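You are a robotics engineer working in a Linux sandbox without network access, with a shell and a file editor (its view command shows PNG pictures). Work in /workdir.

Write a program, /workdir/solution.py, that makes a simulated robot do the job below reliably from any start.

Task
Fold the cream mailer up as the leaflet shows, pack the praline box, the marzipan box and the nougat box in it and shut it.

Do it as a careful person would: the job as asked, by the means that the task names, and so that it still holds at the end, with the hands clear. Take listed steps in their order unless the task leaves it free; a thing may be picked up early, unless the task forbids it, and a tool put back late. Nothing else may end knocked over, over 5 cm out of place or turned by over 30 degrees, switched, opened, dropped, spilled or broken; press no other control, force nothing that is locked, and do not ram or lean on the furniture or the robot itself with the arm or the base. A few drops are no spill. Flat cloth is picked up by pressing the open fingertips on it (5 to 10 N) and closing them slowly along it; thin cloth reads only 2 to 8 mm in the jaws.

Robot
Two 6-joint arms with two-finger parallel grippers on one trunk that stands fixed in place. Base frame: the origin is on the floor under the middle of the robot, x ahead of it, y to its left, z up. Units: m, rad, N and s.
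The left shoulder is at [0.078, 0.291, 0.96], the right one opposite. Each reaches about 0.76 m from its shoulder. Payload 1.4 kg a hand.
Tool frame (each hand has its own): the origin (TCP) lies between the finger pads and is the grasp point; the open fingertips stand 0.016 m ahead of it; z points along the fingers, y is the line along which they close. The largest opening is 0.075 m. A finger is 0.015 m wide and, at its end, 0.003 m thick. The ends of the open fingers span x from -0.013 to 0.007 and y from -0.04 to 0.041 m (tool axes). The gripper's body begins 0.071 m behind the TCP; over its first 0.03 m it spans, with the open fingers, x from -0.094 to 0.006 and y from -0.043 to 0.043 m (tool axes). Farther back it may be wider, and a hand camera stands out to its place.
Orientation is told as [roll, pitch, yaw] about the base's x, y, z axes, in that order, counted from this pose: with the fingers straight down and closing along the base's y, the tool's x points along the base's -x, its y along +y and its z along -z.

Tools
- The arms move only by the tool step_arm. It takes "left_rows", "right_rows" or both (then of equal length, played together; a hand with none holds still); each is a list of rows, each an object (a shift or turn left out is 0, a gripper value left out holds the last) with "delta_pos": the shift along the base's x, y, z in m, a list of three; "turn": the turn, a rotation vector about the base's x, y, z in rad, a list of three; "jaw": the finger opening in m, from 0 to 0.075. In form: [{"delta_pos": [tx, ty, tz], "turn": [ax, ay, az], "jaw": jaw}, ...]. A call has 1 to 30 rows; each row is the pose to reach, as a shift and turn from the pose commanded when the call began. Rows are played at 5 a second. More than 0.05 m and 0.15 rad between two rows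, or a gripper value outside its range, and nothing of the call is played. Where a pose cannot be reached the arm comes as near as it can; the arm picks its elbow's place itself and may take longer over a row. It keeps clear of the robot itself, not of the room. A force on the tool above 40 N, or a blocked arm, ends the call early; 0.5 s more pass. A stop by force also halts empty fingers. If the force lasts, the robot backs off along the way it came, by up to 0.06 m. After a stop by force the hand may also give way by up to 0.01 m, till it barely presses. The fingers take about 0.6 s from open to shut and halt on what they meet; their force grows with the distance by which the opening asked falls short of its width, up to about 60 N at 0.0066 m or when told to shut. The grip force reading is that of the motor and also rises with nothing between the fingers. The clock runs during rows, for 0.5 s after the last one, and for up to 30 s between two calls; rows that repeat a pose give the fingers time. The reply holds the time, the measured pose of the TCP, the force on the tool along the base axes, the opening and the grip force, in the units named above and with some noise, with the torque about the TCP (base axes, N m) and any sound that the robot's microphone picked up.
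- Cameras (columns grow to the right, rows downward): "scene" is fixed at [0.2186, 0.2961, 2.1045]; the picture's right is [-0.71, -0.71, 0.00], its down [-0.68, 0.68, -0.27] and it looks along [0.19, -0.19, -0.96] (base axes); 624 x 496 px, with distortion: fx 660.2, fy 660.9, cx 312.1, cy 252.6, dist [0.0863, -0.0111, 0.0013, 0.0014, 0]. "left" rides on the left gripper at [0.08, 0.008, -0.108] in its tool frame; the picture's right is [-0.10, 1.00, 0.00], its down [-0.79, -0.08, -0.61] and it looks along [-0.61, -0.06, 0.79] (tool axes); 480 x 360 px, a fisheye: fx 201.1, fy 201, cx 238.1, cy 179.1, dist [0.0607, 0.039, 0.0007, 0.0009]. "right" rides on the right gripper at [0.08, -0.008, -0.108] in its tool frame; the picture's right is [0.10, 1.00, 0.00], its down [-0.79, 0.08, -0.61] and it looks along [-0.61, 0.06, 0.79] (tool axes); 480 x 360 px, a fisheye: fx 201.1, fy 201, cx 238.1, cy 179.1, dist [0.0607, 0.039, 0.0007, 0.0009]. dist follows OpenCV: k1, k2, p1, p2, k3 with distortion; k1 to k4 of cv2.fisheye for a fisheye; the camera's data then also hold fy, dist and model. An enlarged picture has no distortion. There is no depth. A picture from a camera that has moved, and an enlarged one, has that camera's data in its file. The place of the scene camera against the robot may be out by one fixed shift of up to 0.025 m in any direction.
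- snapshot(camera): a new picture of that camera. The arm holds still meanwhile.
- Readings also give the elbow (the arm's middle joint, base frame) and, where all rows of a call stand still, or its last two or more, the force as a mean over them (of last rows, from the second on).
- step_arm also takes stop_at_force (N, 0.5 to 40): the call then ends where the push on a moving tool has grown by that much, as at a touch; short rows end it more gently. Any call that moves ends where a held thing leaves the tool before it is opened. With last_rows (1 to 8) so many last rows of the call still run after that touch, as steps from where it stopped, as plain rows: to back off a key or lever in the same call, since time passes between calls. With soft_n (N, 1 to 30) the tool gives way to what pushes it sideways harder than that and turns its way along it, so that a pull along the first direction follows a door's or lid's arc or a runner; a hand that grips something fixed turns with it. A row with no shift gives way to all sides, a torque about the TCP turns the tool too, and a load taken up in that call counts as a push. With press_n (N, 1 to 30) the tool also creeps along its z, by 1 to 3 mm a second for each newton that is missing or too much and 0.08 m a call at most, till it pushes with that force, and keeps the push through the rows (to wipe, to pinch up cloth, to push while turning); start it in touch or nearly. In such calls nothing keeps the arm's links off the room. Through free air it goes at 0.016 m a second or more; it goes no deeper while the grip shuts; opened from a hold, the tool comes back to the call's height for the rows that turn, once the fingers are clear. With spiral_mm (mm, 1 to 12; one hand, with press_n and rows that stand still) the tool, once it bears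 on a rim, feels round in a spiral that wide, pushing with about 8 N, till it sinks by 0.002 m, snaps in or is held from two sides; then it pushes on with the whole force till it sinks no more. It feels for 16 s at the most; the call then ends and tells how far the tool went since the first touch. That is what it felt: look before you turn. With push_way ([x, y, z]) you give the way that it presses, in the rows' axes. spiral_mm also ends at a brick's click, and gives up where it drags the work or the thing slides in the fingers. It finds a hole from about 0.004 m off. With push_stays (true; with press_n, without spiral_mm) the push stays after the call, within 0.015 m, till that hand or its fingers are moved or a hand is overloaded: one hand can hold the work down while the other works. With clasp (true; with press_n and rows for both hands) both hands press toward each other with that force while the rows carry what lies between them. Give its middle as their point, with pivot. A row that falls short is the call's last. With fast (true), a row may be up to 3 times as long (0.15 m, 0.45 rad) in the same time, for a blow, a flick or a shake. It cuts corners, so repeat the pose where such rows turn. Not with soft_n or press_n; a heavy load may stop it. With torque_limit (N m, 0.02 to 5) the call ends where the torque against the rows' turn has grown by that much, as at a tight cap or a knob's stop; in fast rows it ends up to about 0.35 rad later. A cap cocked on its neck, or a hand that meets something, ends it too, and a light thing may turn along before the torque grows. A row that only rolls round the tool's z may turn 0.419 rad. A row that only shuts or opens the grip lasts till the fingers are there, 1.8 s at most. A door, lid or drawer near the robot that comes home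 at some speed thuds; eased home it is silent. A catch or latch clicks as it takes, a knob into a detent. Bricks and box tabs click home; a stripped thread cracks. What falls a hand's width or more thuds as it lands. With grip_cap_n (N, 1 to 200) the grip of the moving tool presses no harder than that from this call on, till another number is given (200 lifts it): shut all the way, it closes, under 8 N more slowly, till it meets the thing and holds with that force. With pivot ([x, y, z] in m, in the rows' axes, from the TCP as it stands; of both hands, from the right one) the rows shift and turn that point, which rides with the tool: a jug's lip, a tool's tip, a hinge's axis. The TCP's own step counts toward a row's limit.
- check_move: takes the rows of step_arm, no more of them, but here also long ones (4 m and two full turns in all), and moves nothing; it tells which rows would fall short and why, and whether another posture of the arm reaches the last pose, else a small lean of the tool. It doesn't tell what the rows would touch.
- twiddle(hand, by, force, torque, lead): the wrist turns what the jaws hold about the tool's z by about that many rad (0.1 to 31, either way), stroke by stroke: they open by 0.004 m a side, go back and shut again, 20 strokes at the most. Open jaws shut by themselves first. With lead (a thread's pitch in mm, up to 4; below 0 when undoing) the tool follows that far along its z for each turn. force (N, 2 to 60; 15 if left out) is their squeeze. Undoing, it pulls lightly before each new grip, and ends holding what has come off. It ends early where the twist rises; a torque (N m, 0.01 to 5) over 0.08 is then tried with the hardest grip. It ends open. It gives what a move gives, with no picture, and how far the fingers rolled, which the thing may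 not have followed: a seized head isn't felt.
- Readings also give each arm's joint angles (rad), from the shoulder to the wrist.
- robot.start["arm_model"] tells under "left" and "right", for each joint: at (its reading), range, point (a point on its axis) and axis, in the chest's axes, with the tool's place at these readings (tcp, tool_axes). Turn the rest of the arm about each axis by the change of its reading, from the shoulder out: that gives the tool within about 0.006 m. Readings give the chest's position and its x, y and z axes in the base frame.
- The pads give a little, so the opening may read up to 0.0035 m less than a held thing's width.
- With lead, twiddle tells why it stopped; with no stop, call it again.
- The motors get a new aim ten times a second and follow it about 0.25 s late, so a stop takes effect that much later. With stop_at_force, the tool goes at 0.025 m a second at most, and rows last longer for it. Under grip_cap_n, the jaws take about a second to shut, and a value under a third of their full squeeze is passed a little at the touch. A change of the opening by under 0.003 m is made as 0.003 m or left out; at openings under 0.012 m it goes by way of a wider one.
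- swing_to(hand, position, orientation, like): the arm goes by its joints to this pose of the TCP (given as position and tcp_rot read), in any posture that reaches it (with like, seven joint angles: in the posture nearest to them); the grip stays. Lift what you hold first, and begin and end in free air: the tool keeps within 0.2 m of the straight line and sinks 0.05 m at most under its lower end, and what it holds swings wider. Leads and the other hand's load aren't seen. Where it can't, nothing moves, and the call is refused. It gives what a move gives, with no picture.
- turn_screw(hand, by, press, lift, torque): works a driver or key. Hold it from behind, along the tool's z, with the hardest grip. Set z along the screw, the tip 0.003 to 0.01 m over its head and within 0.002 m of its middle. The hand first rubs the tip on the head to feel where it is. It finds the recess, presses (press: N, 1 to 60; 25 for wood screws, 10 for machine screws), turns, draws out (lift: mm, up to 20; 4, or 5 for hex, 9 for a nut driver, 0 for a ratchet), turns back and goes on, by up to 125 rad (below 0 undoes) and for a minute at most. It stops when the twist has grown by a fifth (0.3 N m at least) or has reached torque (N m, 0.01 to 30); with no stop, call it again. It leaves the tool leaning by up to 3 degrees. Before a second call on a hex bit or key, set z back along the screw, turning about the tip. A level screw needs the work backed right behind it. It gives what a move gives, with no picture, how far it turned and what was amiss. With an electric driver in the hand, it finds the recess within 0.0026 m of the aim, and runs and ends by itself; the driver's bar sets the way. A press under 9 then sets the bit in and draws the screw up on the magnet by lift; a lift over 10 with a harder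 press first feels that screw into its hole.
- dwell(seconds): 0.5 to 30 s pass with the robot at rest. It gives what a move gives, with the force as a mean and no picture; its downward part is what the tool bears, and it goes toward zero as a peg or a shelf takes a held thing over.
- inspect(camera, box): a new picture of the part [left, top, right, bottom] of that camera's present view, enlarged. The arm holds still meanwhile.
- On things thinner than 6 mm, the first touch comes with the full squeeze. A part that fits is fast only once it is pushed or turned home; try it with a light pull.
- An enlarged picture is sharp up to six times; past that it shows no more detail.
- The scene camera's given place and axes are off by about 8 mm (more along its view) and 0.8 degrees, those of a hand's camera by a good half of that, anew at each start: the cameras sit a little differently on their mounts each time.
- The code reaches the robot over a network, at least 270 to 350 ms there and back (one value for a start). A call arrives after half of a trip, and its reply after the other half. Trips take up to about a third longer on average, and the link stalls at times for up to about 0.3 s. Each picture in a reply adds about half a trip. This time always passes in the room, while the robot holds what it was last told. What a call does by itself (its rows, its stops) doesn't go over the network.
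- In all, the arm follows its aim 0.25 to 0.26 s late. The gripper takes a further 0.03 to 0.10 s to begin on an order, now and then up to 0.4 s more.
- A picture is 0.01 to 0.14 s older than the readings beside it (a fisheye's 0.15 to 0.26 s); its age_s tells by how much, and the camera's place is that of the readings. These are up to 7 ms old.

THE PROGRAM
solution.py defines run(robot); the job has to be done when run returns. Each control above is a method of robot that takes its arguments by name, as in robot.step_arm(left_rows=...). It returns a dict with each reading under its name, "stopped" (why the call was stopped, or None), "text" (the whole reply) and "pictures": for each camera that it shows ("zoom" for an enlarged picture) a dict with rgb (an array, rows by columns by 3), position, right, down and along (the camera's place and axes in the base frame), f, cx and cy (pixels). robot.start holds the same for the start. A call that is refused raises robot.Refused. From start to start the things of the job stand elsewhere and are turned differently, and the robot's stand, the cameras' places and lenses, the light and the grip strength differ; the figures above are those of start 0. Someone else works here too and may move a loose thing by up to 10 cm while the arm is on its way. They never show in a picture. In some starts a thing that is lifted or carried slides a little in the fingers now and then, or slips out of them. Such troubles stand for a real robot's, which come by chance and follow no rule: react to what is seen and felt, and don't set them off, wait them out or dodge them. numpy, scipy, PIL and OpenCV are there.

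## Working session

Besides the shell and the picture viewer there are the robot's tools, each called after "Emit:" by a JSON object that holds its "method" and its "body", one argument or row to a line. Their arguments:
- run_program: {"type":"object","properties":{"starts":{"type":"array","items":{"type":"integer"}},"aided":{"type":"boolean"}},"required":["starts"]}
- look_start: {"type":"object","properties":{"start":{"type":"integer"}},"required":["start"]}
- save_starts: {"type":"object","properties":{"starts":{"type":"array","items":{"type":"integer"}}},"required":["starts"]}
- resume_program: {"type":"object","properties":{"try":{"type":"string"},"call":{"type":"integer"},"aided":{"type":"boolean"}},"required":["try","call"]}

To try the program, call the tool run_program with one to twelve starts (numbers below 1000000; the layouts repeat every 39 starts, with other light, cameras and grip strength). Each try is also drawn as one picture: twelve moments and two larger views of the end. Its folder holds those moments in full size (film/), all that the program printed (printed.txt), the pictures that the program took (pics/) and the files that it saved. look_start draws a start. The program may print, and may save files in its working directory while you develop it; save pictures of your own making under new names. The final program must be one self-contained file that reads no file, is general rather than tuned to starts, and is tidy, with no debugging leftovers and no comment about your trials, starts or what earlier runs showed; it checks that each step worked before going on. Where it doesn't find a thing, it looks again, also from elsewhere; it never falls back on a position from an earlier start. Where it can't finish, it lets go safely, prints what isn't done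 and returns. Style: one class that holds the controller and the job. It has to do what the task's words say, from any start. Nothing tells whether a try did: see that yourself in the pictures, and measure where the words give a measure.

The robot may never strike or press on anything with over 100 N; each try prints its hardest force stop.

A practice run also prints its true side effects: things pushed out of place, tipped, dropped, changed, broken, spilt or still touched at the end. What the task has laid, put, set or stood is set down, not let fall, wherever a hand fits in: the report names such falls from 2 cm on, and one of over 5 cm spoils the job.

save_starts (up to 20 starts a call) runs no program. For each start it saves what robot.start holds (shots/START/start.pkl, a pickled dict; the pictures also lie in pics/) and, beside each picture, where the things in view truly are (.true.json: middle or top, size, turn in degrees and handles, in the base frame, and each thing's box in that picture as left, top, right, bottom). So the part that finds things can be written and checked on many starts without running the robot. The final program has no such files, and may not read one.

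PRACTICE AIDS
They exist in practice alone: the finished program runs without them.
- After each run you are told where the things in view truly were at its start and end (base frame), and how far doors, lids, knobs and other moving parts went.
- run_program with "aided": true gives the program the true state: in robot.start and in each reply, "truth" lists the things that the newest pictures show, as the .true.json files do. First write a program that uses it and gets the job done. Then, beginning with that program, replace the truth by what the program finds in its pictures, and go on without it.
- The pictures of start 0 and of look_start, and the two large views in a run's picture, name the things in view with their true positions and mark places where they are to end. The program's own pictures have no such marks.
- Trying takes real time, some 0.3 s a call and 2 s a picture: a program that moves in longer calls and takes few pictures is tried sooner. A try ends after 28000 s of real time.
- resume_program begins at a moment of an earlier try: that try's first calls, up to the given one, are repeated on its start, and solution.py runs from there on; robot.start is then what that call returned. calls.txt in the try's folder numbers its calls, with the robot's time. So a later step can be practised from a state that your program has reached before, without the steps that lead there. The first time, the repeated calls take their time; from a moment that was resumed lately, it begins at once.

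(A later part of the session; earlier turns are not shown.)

```bash
cd /workdir; sed -n '1435,1892p' dev/job.py
```

```text
    def leeway(self, places):
        """For each place of the mailer, how far it keeps from the things round it, in mm."""
        card = self.edge_points(*self.scene({}, np.zeros(3)), UP, slice(None, None, 4))[0]
        points = (card[:, 0] + 1j * card[:, 1]) * np.exp(1j * places[:, 2:]) + places[:, :2] @ [[1], [1j]]
        spare = (np.minimum(points.real.mean(1) - 0.02, places[:, 0] + 0.03) - self.table_edge) * 1000
        for centre, yaw, half in self.blocks.values():
            near = (points - centre[:2] @ [1, 1j]) * np.exp(-1j * yaw)
            beside = np.maximum(np.abs(near.real) - half[0], np.abs(near.imag) - half[1])
            spare = np.minimum(spare, np.maximum(beside, card[:, 2] - centre[2] - half[2]).min(1) * 1000)
        return spare

    def suppose(self, places, plan):
        """The first of these places at which the plan can be made, and that plan."""
        state, last = self.state.copy(), dict(self.last)
        for place in places:
            self.state[PLACE] = place
            try:
                return place, plan()
            except Setback:
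                continue
            finally:
                self.state, self.last = state.copy(), dict(last)
        raise Setback("the hands find no place where they can work on the mailer")

    def places_near(self, x, y, yaw, inset=0.07):
        """Free places for the standing mailer, so far in from the table's edge; the nearest to this one first."""
        steps = np.array(list(product((0, -0.025, 0.025, -0.05), (0, 0.04, -0.04, 0.08, 0.12, 0.16, 0.2), (0, -10, 10, -20))))
        steps = steps[np.argsort(np.linalg.norm(steps / (0.025, 0.05, 9), axis=1), kind="stable")]
        places = (steps + (x, y, yaw)) * (1, 1, np.pi / 180)
        return places[(self.leeway(places) > 15) & (places[:, 0] > self.table_edge + inset)][:14]

    def flat_places(self):
        """Free places at which the right hand reaches the wing and can lead it over; the best first."""
        wanted = np.clip(self.table_edge + 0.07, 0.335, 0.365)
        places = np.array([(x, y, np.radians(-107 - (x - 0.325) * 200)) for x in np.arange(0.315, 0.38, 0.01) for y in np.arange(0.16, 0.33, 0.02)])
        cost = np.hypot(2 * (places[:, 0] - wanted), places[:, 1] - 0.2) + 0.01 * np.maximum(25 - self.leeway(places), 0)
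        return places[np.argsort(cost)[:8]]

    def arrange(self, plan, places, within=np.inf):
        """Make the plan. If it cannot be made here, or not so near to one of the places, bring the mailer to the first that allows it."""
        for moves in range(10):
            here, others = self.state[PLACE].copy(), list(places())
            stay = moves > 4 or min((self.apart(here, place) for place in others), default=0) < within
            goal, made = self.suppose([here] + others if stay else others + [here], plan)
            if goal is here:
                return made
            self.bring(goal)
            self.look()
        raise Setback("the mailer does not come to where the hands can work on it")

    def bring(self, goal):
        """Take the mailer toward this place: by a wall or wing if one can be pinched, else by pressing on it."""
        scenes = [self.scene({}, place) for place in self.route(goal)[::-4]]
        ways = list(product(["front"] * (self.fold("front") > 50) + [side + " wing" for side in HANDS if self.fold("back") > 20], HANDS))
        for name, hand in ways:
            try:
                grasp = self.plan_grip(hand, name, self.scene({}), scenes, [])
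            except Setback:
                continue
            self.pinch(hand, name, grasp)
            self.tow(hand, goal)
            return self.release(hand)
        self.slide(self.route(goal))

    def route(self, goal):
        """Places in small steps from the blank's present one to the goal, round what is in the way."""
        start, best = self.state[PLACE].copy(), (np.inf, None)
        start[2] = goal[2] + wrapped(start[2] - goal[2])
        parts = np.linspace(0, 1, 13)[1:, None]
        for *shift, share in [(0, 0, 0.5)] + list(product(np.arange(-0.12, 0.121, 0.04), np.arange(-0.08, 0.161, 0.04), (0, 0.25, 0.5, 0.75, 1))):
            via = np.r_[(start[:2] + goal[:2]) / 2 + shift, start[2] + share * (goal[2] - start[2])]
            places = np.r_[[start], start + parts * (via - start), via + parts * (goal - via)]
            length = np.cumsum(np.r_[0, np.linalg.norm(np.diff(places, axis=0) * (1, 1, 0.15), axis=1)])
            if length[-1] < best[0]:
                spare = self.leeway(places)
                cost = length[-1] + 0.02 * np.maximum(min(25, spare[0], spare[-1]) - 3 - spare, 0).max()
                steps = np.linspace(0, length[-1], 2 + int(length[-1] / 0.012))
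                if cost < best[0]:
                    best = (cost, np.array([np.interp(steps, length, column) for column in places.T]).T)
        return best[1]

    def plan_slide(self, places):
        """Tracks for both hands' fingertips on the flat card, along as many of the places as they can follow."""
        spots = np.stack(np.meshgrid(np.arange(-0.2, 0.21, 0.02), np.arange(-0.1, 0.27, 0.02)), -1).reshape(-1, 2)
        raised = CARRIES[np.abs(self.state[FOLD]) > 0.15].any(0)
        flat = BLANK * (GAPS[raised].min(0, initial=255) > 60)
        spots = spots[covered(flat, spots[:, None] + 0.016 * BALL[:, :2]).all(1)] @ [1, 1j]
        turns, middles = np.exp(1j * places[:, 2:]), places[:, :2] @ [[1], [1j]]
        tracks = spots * turns + middles
        travel = np.abs(tracks - tracks[0])
        tracks += (SLIP + 0.01 / (travel + 0.015)) * (tracks - tracks[0])
        under = (tracks - middles) / turns
        doubt = 0.01 + 0.15 * travel[..., None, None]
        astray = ~covered(flat, np.stack([under.real, under.imag], -1)[:, :, None] + doubt * BALL[:, :2]).all(-1)
        strain = {}
        for hand in HANDS:
            far = np.abs(tracks - self.chain[hand]["points"][0][:2] @ [1, 1j])
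            strain[hand] = np.max([(far - 0.44) / 0.16, (0.32 - far) / 0.08, astray * 2.0,
                                   (max(0.28, self.table_edge + 0.02) + 0.03 - tracks.real) / 0.03], 0)
        apart = tracks[:, :, None] - tracks[:, None]
        worst = np.maximum(np.maximum(strain["left"][:, :, None], strain["right"][:, None]),
                           np.maximum((0.27 - np.abs(apart)) / 0.08, (0.22 - apart.imag) / 0.1))
        worst, scene = np.maximum.accumulate(worst), self.scene({})
        for count in range(np.sum(worst.min((1, 2)) < 1), 1, -1):
            for pair in np.argsort(worst[count - 1], axis=None)[:min(8, np.sum(worst[count - 1] < 1))]:
                ways = {hand: [dict(point=point, axes=self.leant(hand, point), at=TIP, jaw=0.0, scene=scene, touch=dict.fromkeys(NAMES + ["table"], 30))
                               for track in tracks[:count, pick] for point in [np.array([track.real, track.imag, TABLE + 0.004])]]
                        for hand, pick in zip(HANDS, np.unravel_index(pair, worst.shape[1:]))}
                arms = [[self.bodies(hand, [ways[hand][k]]) for hand in HANDS] for k in (0, count // 2, -1)]
                if all(left and right and cKDTree(left[1][0]).query(right[1][0])[0].min() > 0.045 for left, right in arms):
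                    return ways
        raise Setback("the hands cannot both reach the blank")

    def slide(self, places, force=8.0):
        """Press the blank with both hands and draw it along."""
        ways = self.plan_slide(places)
        for hand in sorted(HANDS, key=lambda hand: -self.obstacle(OTHER[hand]).query(ways[hand][0]["point"] + 0.1 * UP)[0]):
            self.go_to(hand, dict(ways[hand][0], point=ways[hand][0]["point"] + 0.04 * UP))
        self.move({hand: self.landing(way[0], force) for hand, way in ways.items()}, 15)
        for way in ways.values():
            for aim, step in zip(way, np.gradient([aim["point"] for aim in way], axis=0)):
                aim["load"] = np.r_[force * (0.4 * unit(step + 1e-9) - UP), 0, 0, 0]
        self.move({hand: way + [dict(way[-1], rows=2), dict(way[-1], load=np.r_[-force * UP, 0, 0, 0], rows=2)]
                   for hand, way in ways.items()})
        self.let_go(*HANDS)
        goal = places[len(ways["left"]) - 1]
        self.loosen(500 * self.apart(places[0], goal) ** 0.5 / 12, 5)
        self.state[PLACE] = goal

    def leant(self, hand, point):
        """Fingers down, with the wrist leant toward the shoulder by as much as the distance asks."""
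        way = point - self.chain[hand]["points"][0]
        lean = np.interp(np.hypot(*way[:2]), (0.4, 0.48, 0.62), (0, 8, 36))
        return turn(UP * np.arctan2(way[1], way[0])) @ turn(np.radians([0, -lean, 0])) @ DOWNWARD

    # ---- the back and front walls ----

    def by_flap(self, name, axes, far, height, jaw=28, force=(0, 0), aside=0.0, **more):
        """An aim for the outer fingertip, so far out from a flat flap's crease and so high."""
        out, _, middle = outer_edge(name)
        return self.aim(middle + far * out + height * UP + aside * np.cross(UP, out), axes, jaw,
                        force[0] * out + force[1] * UP, at=(0, jaw / 2 * np.sign(axes[:, 1] @ out), 16),
                        scene=self.scene(more.get("folds", {})), touch={name: 70, "table": 12}, **more)

    def lift_by_edge(self, hand, name, axes, push):
        """Press one fingertip against a flat flap's cut edge and raise the flap by friction, in one stroke."""
        def at(angle, force=(0, 0), gap=0.0, rows=1):
            far = reach + gap
            return self.by_flap(name, axes, far * cosd(angle), far * sind(angle), force=force, rows=rows)

        reach = outer_edge(name)[1]
        self.move({hand: [self.by_flap(name, axes, reach + 7, 25), dict(at(0, (0, -3), 7), pace=5), at(0, (0, -3), 7, 2)]})
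        aims = [at(0, (-push, -4), rows=rows) for rows in (5, 2)]
        for angle in np.linspace(4, LIFTED, 14):
            way, across = angle - 5, 1.5 + angle / 40
            aims.append(at(angle, (-push * cosd(way) - across * sind(way), across * cosd(way) - push * sind(way))))
        self.move({hand: aims + [aims[-1], at(LIFTED - 6, gap=3, rows=4)]})
        self.peak(hand, name, {})
        self.set_folds(self.at_rest([{name: LIFTED - 6}]))
        self.move({hand: [self.by_flap(name, axes, reach + 8, 35)]}, 10)

    def push_over(self, name, axes, first, last, aside=0.0):
        """Aims that hook one finger under a slightly raised flap and carry its edge round the crease."""
        out, reach, _ = outer_edge(name)
        lean = np.degrees(np.arctan2(-axes[:, 2] @ out, -axes[2, 2]))

        def at(angle, gap, pushing):
            turned = min(angle + lean, 90)
            far, beside = reach - 13 * sind(turned), 13 * cosd(turned) + 1.5 * sind(turned)
            force = pushing * SPRING[NAMES.index(name)] * np.radians(min(angle - first + 5, YIELD)) / far * 1000
            return self.by_flap(name, axes, far * cosd(angle) + beside * sind(angle) + gap, 1.5 + far * sind(angle) - beside * cosd(angle),
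                                32, (-force * sind(angle), force * cosd(angle)), aside, pace=7, folds={name: angle})

        rest = self.at_rest([{name: last}])[name]
        come = [self.by_flap(name, axes, reach * cosd(first) + 8, reach * sind(first) + 15, 32, aside=aside, folds={name: first}), at(first, 9, 0)]
        work = [at(angle, -2 * cosd(min(angle + lean, 90)), 1) for angle in np.linspace(first, last, 2 + int((last - first) / 8))]
        leave = [at(angle, 0, 0.5 * (angle > rest + 11)) for angle in np.linspace(last, rest, 2 + int((last - rest) / 12))[1:]]
        leave += [at(rest, 10, 0), self.by_flap(name, axes, reach * cosd(rest) + 12, reach + 20, 32, aside=aside, folds={name: rest})]
        return come, work, leave

    def bodies(self, hand, aims, other=None):
        """The least spare room along these aims and the arm's points, or None where one cannot be taken."""
        spares, bodies = self.rehearse(hand, aims, other)
        return (min(spares), bodies) if len(spares) == len(aims) else None

    def wing_axes(self, aims_for, leans):
        """The right tool's axes, as upright as may be, with which one pad faces the flat wing's outer edge."""
        best = (-np.inf, None, None)
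        for lean_u, lean_v, heading in product((10, 14, 18), leans, (0, 10, -10)):
            cost = (lean_u - 10) / 1.5 + abs(lean_v + 14) / 6 + abs(heading) / 3
            if 12 - cost > best[0]:
                axes = self.attitude(heading, lean_u, lean_v)
                found = self.bodies("right", aims_for(axes))
                if found and found[0] - cost > best[0]:
                    best = (found[0] - cost, axes, found[1])
        if best[1] is None:
            raise Setback("the right hand cannot get at the wing")
        return best[1:]

    def plan_wing(self):
        name = "right wing"
        lift, first = self.wing_axes(lambda axes: [self.by_flap(name, axes, outer_edge(name)[1] + 9, 2), self.by_flap(name, axes, 36, 42)], (-14, -19, -6))
        push, second = self.wing_axes(lambda axes: sum(self.push_over(name, axes, 20, WING_UP), [])[::2], (-14, -20, -26, -32, -38, -6))
        hold = self.find_hold("left", first + second, [self.scene({name: 0}), self.scene({name: WING_UP})], [(-50, 181), (-35, 181), (-65, 181)])
        self.set_folds({name: 50})
        self.plan_back()
        return lift, push, hold

    def raise_wing(self):
        """Lift the right wing by its edge and push it up, so that there is something to take the blank by."""
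        name, (lift, push, hold) = "right wing", self.arrange(self.plan_wing, self.flat_places, 0.014)
        print('wing',-100*lift[:,2],-100*push[:,2],'hold',self.local(hold['point']),np.degrees(np.arccos(-hold['axes'][2,2])))
        self.press("left", hold, 18)
        for force in [*np.roll((8, 9, 10, 6, 7), self.tries["raising the wing"] - 1)[:4], None]:
            self.go_to("right", self.by_flap(name, lift, outer_edge(name)[1] + 7, 25))
            self.glance("right")
            if self.fold(name) > 13:
                break
            if force is None:
                raise Setback("the wing slips off the fingertip")
            self.lift_by_edge("right", name, lift, force)
        come, work, leave = self.push_over(name, push, self.fold(name), WING_UP)
        self.steer("right", come)
        self.move({"right": work + [dict(work[-1], rows=3)]}, trimmed=True)
        self.peak("right", name, {name: WING_UP})
        self.move({"right": leave})
        self.let_go("left")

    def plan_back(self):
        """The pinch on the right wing that leads the back wall farthest over, its course, and the left hand's hold."""
        name, ears = "right wing", [side + " back ear" for side in HANDS]
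        stops = [{"back": back, "lid": lid, name: wing} | dict.fromkeys(ears, min(ear, self.fold(ears[0]), 0))
                 for back, lid, wing, ear in BACK_COURSE if back > self.fold("back") + 15]
        path = self.course(*stops, step=7)
        scenes, found = [self.scene(folds) for folds in path], []
        for grasp in self.pinches(name):
            aims = [self.on_panel(name, grasp, scenes[0], OPEN, back) for back in (0, 0.022, 0.045)]
            spares, bodies = self.rehearse("right", aims + [self.on_panel(name, grasp, scene, 0.003) for scene in scenes])
            if len(spares) > 3 and path[len(spares) - 4]["back"] > 152:
                found.append((len(spares) - 3, min(spares[:-1]) + np.mean(spares), grasp, bodies))
        if not found:
            raise Setback("the right hand cannot lead the back wall over")
        count, _, grasp, bodies = max(found, key=lambda way: way[:2])
        return grasp, path[:count], self.find_hold("left", bodies, scenes[:count:3] + [scenes[count - 1]], FLOOR_SPOTS)

    def raise_back(self):
        """Lead the back wall far over by the wing, with the lid kept up, so that it springs back to upright."""
        grasp, path, hold = self.arrange(self.plan_back, self.flat_places)
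        print('back', path[-1]['back'], grasp[0] * 1000, grasp[1][:, 2], self.local(hold['point']))
        self.press("left", hold, 12)
        self.pinch("right", "right wing", grasp)
        self.lead("right", path, 5, 1, lambda folds: np.interp(folds["back"], (126, 136), (0, 12)))
        self.peak("right", "", path[-1])
        if self.pose("right")[0][2] - self.true_pose("right", self.last["right"]["q"])[0][2] > 0.005:
            self.lead("right", self.course({"back": self.fold("back")}), 5, 1, lambda folds: 18)
        self.reading = self.robot.dwell(seconds=28)
        self.peak("right", "", path[-1])
        self.relax("right")
        self.set_folds({side + " back ear": self.rests[side + " back ear"] for side in HANDS})
        self.let_go("left")
        self.park("left")
        if self.fold("front") < 20:
            return self.crease_front()
        self.release("right")

    def plan_crease(self, grasp):
        """Aims that swing the floor up by the wing about the front wall's crease, and the left hand's hold on that wall."""
        angles = np.linspace(0, 75, 11)
        aims = [self.on_panel("right wing", grasp, self.scene({"front": a}, tip=("front", a)), 0.003) for a in angles]
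        bodies = self.rehearse("right", aims)[1]
        if len(bodies) < 10:
            raise Setback("the floor cannot be swung up")
        aims = aims[:len(bodies)]
        spots = [(u, v) for u in (-40, -65, -15) for v in (-72, -82)]
        return aims, angles[len(aims) - 1], self.find_hold("left", bodies, [aim["scene"] for aim in aims[::3] + aims[-1:]], spots)

    def crease_front(self):
        """Hold the front wall down and swing the floor up by the wing, so that the wall stays a little raised."""
        def plan(start):
            tipped = [self.scene({"front": a}, tip=("front", a)) for a in (0, 35, 68)]
            grasp = self.held["right"][1] if self.held else self.plan_grip("right", "right wing", start, tipped, [])
            self.last["right"] = dict(q=self.joints_at("right", self.on_panel("right wing", grasp, tipped[0])), jaw=0.003)
            self.plan_crease(grasp)
            self.set_folds({"front": 31})
            self.plan_push()
            return grasp

        def plan_from_here():
            start = self.scene({})
            return self.suppose(self.places_near(0.42, 0.2, -92, 0.095), lambda: plan(start))

        place, grasp = plan_from_here() if self.held else self.arrange(plan_from_here, lambda: self.places_near(0.42, 0.2, -92, 0.095))
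        if not self.held:
            self.pinch("right", "right wing", grasp)
        self.tow("right", place)
        self.look()
        aims, peak, hold = self.insist(self.plan_crease, self.held["right"][1])
        print('crease', place * [1000, 1000, 57.3], peak, self.local(hold['point']),-100*hold['axes'][:,2]@self.basis())
        self.press("left", hold, 16)
        aims = [dict(aim, jaw=0.0, load=np.r_[aim["scene"][0][0][:, 2] * 3 * i / 10, 0, 0, 0]) for i, aim in enumerate(aims)]
        self.move({"right": aims + [dict(aims[-1], rows=10)]}, 12)
        self.peak("right", "front", {"front": peak})
        self.set_folds(self.at_rest([{"front": peak}]))
        self.move({"right": [dict(aim, load=np.zeros(6)) for aim in aims[:3:-1]]}, 15)
        self.move({"right": [dict(aims[0], load=np.zeros(6))],
                   "left": [dict(point=hold["point"] + step) for step in ((0, 0, 0.005), (-0.02, 0, 0.07))]}, 15)
        self.release("right")

    def plan_push(self):
        """The left hand's pinch on the front wall, the angle to which it pushes the wall up for that, and the right hand's hold."""
        found = []
        for slant, angle in product((-12, 0, 8, 16, 24), (62, 69, 76)):
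            grasp = self.grasp((-0.03, -0.098, 0), (sind(slant), cosd(slant), 0), 1)
            aims = sum(self.push_aims(grasp, angle), [])[::2]
            clear = self.bodies("left", aims)
            if clear and (last := self.farthest("left", "front", grasp, angle)) > 108:
                found.append((clear[0] + (slant - angle) / 4 + min(last, 118) / 2, grasp, angle, aims, clear[1]))
        for _, grasp, angle, aims, bodies in sorted(found, key=lambda way: -way[0])[:3]:
            try:
                spots = [(u, v) for u in (40, 52, 64) for v in (4, 16, -8)]
                return grasp, angle, self.find_hold("right", bodies, [aims[0]["scene"], aims[-1]["scene"]], spots)
            except Setback:
                continue
        raise Setback("the hands find no way to push the front wall over")

    def push_aims(self, grasp, angle):
        axes = self.basis().T @ self.on_panel("front", grasp, self.scene({"front": angle}))["axes"]
        return self.push_over("front", axes, self.fold("front"), angle, 1000 * grasp[0][0])[:2]

    def farthest(self, hand, name, grasp, first):
        """The angle up to which the hand can lead a panel by this pinch."""
        return first + 6 * len(self.rehearse(hand, (self.on_panel(name, grasp, self.scene({name: angle}), 0.003) for angle in range(first + 6, 150, 6)))[0])

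    def push_front(self):
        """Push the front wall up between the fingers, pinch it and lead it over, so that it stays up."""
        grasp, angle, hold = self.arrange(self.plan_push, lambda: self.places_near(0.42, 0.2, -92))
        print('front',grasp[1][:,2],angle,self.farthest("left", "front", grasp, angle),'hold',self.local(hold['point']),-100*hold['axes'][:,2]@self.basis())
        self.press("right", hold, 20)
        self.go_to("left", self.push_aims(grasp, angle)[0][0])
        self.glance("left")
        come, work = self.push_aims(grasp, angle)
        self.steer("left", come)
        self.move({"left": work, "right": [dict(hold, load=np.r_[-20 * UP - aim["load"][:3], 0, 0, 0]) for aim in work]}, trimmed=True)
        self.peak("left", "front", work[-1]["folds"])
        self.held["left"], scene = ("front", grasp), self.scene({})
        self.rests.update(self.at_rest([work[-1]["folds"]]))
        self.move({"left": [self.on_panel("front", grasp, scene, jaw, load=work[-1]["load"], rows=5, ease=jaw > 0) for jaw in (0.008, 0.0)]}, trimmed=True)
        self.check_pinch("left")
        self.lead("left", self.course({"front": angle}), 5)
        self.let_go("right")
        self.park("right")
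        self.lead("left", self.course({"front": self.farthest("left", "front", grasp, angle)}), 5, 2)
        self.peak("left", "front", {})
        self.relax("left")
        self.release("left")

    # ---- the ears and the sides ----

    def thread(self, hand, station, keys, ways):
        """The tool's axes by angle, clear of everything and changing little; station gives the aims for an angle and axes."""
        costs, axes = np.array([way[0] for way in ways]), np.array([way[1] for way in ways])
        apart = np.arccos(np.clip((np.einsum("aij,bij->ab", axes, axes) - 1) / 2, -1, 1))
        apart = np.where(apart < 0.62, 5 * apart + 8 * apart ** 2, np.inf)
        tolls, near, other = np.full((len(keys), len(ways)), np.inf), np.ones(len(ways), bool), self.obstacle(OTHER[hand])
        for toll, key in zip(tolls, keys):
            for k in np.flatnonzero(near):
                aims = station(key, axes[k])
                if clear := self.bodies(hand, aims, other):
                    toll[k] = costs[k] + (ROOMY - clear[0]) ** 2 / ROOMY + aims[0]["cost"]
            near = (apart[toll < np.inf] < np.inf).any(0)

        @cache
        def blocked(i, first, second):
            turning = Slerp(keys[i:i + 2], Rotation.from_matrix(axes[[first, second]]))
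            return not self.bodies(hand, [station(angle, turning(angle).as_matrix())[0] for angle in np.linspace(*keys[i:i + 2], 7)[1:-1]], other)

        links = np.array([apart] * (len(keys) - 1))
        for _ in range(300):
            total, before = tolls[0], []
            for link, toll in zip(links, tolls[1:]):
                sums = total[:, None] + link
                total, before = sums.min(0) + toll, [sums.argmin(0)] + before
            if total.min() == np.inf:
                break
            picks = [total.argmin()]
            for best in before:
                picks.insert(0, best[picks[0]])
            faults = [link for link in zip(range(len(links)), picks, picks[1:]) if blocked(*link)]
            if not faults:
                return Slerp(keys, Rotation.from_matrix(axes[picks]))
            links[tuple(np.transpose(faults))] = np.inf
        raise Setback(f"the {hand} hand finds no way round")

    def touching(self, name, spot, axes, scene, gap=0.0, force=0.0, back=0.0, **more):
        """An aim that sets the shut fingertips against this spot of a panel's outer face; it costs if their flanks touch first."""
        rot, shift, axes = scene[0][NAMES.index(name)], scene[1][NAMES.index(name)], self.basis() @ axes
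        depth = (HAND - TIP) @ axes.T @ rot[:, 2]
        tip, flank = depth[HAND[:, 2] > 0.015].max(), depth[HAND[:, 2] > 0.004].max()
        return dict(point=rot @ np.r_[np.array(spot) / 1000, -HALF_CARD - gap / 1000 - tip] + shift - back * axes[:, 2], axes=axes, at=TIP,
                    jaw=0.0, load=np.r_[force * rot[:, 2], 0, 0, 0], scene=scene, cost=2000 * (flank - tip),
                    touch={part: 24 for part in NAMES if name in (part, PANELS[part][0])}, **more)

    def swayed(self, name, angle):
        """The creases' angles while a flap is pushed round: a back wall that nothing holds goes along with its ear."""
        if "back ear" not in name or "back" in self.latched:
            return {name: angle}
        back = self.fold("back")
        return {name: angle, "back": back + (np.interp(angle, (70, 130), (90, min(back, 77))) - back) * min(1, abs(angle - self.fold(name)) / 20)}

    def plan_swing(self, hand, name, last):
        """The tool's axes, by the flap's angle, for pushing it round its crease with the shut fingertips."""
        first, spot = self.fold(name), self.push_spot(hand, name)
        scene = cache(lambda angle, back=None: self.scene(self.swayed(name, angle) | ({"back": back} if back else {})))
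        ways = [(np.hypot(lean_u, lean_v) / 30, self.attitude(heading, SIGN[hand] * lean_u, lean_v))
                for heading in range(-120, 121, 30) for lean_u in (0, 15, 28, 40, 52, 66) for lean_v in (-54, -38, -24, -12, 0, 12)]

        def station(angle, axes):
            if angle == first:
                return [dict(self.touching(*spot, axes, scene(angle), 19, back=back), touch={}) for back in (0, 0.02, 0.045)]
            aim = self.touching(*spot, axes, scene(angle))
            return [aim] + [dict(aim, scene=scene(angle, back)) for back in (SWAY,) if "back" in self.swayed(name, angle) and name != "back" and angle < 75]

        return self.thread(hand, station, np.linspace(first, last, 2 + int((last - first) / 24)), ways)

    def push_spot(self, hand, name):
        """The panel, and the spot on it, by which this hand pushes a crease round. The back wall goes along with a flat wing."""
        panel = hand + " wing" if name == "back" and self.fold(hand + " wing") < 25 else name
        u, v = PUSH_SPOTS[panel.removeprefix(hand + " ")]
        return panel, np.array([SIGN[hand] * u, v])

    def swing_aims(self, hand, name, turning, last):
        first, spot, rest = self.fold(name), self.push_spot(hand, name), self.at_rest([{name: last}])[name]
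        push = SPRING[NAMES.index(name)] * np.radians(YIELD) / ((spot[1] - PANELS[name][1]) @ outer_edge(name)[0][:2] / 1000)
        hold = self.holding(OTHER[hand], self.scene({}), 6)

        def at(angle, gap=0.0, share=0.0, back=0.0, sway=last):
            axes, folds = turning(np.clip(angle, *turning.times[[0, -1]])).as_matrix(), self.swayed(name, sway) | {name: angle}
            aim = self.touching(*spot, axes, self.scene(folds), gap, share * push, back, folds=folds, pace=9)
            force, outward = aim["load"][:3], aim["scene"][0][NAMES.index(name)] @ outer_edge(name)[0]
            return dict(aim, firm=outward if share else None, partner=dict(hold, load=hold["load"] - np.r_[force, np.cross(aim["point"] - hold["point"], force)]))

        work = [at(angle, 0, min(1, (angle - first) / YIELD), sway=angle) for angle in np.linspace(first, last, 2 + int((last - first) / 11))]
        leave = [at(last + (rest - last) * part, 0, 1 - part) for part in np.linspace(0.2, 1, 5)] + [at(rest, 8), at(rest, 8, back=0.05)]
        return [at(first, 19, back=0.045, sway=first), at(first, 19, sway=first)], work, leave

    def swing_flap(self, hand, name, last):
        turning = self.insist(self.plan_swing, hand, name, last)
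        print('swing',name,*[g(-100*r[:,2]) for r in turning(turning.times).as_matrix()])
        self.go_to(hand, self.swing_aims(hand, name, turning, last)[0][0])
        self.glance(hand)
        come, work, leave = self.swing_aims(hand, name, turning, last)
        self.steer(hand, come)
        self.steer(hand, work, chunk=4, trimmed=True)
        self.peak(hand, name, work[-1]['folds'])
        self.move({hand: leave, OTHER[hand]: [aim["partner"] for aim in leave]})
        self.check_pinch(OTHER[hand])

    def roll_aims(self, side, along, lean_v, under):
```

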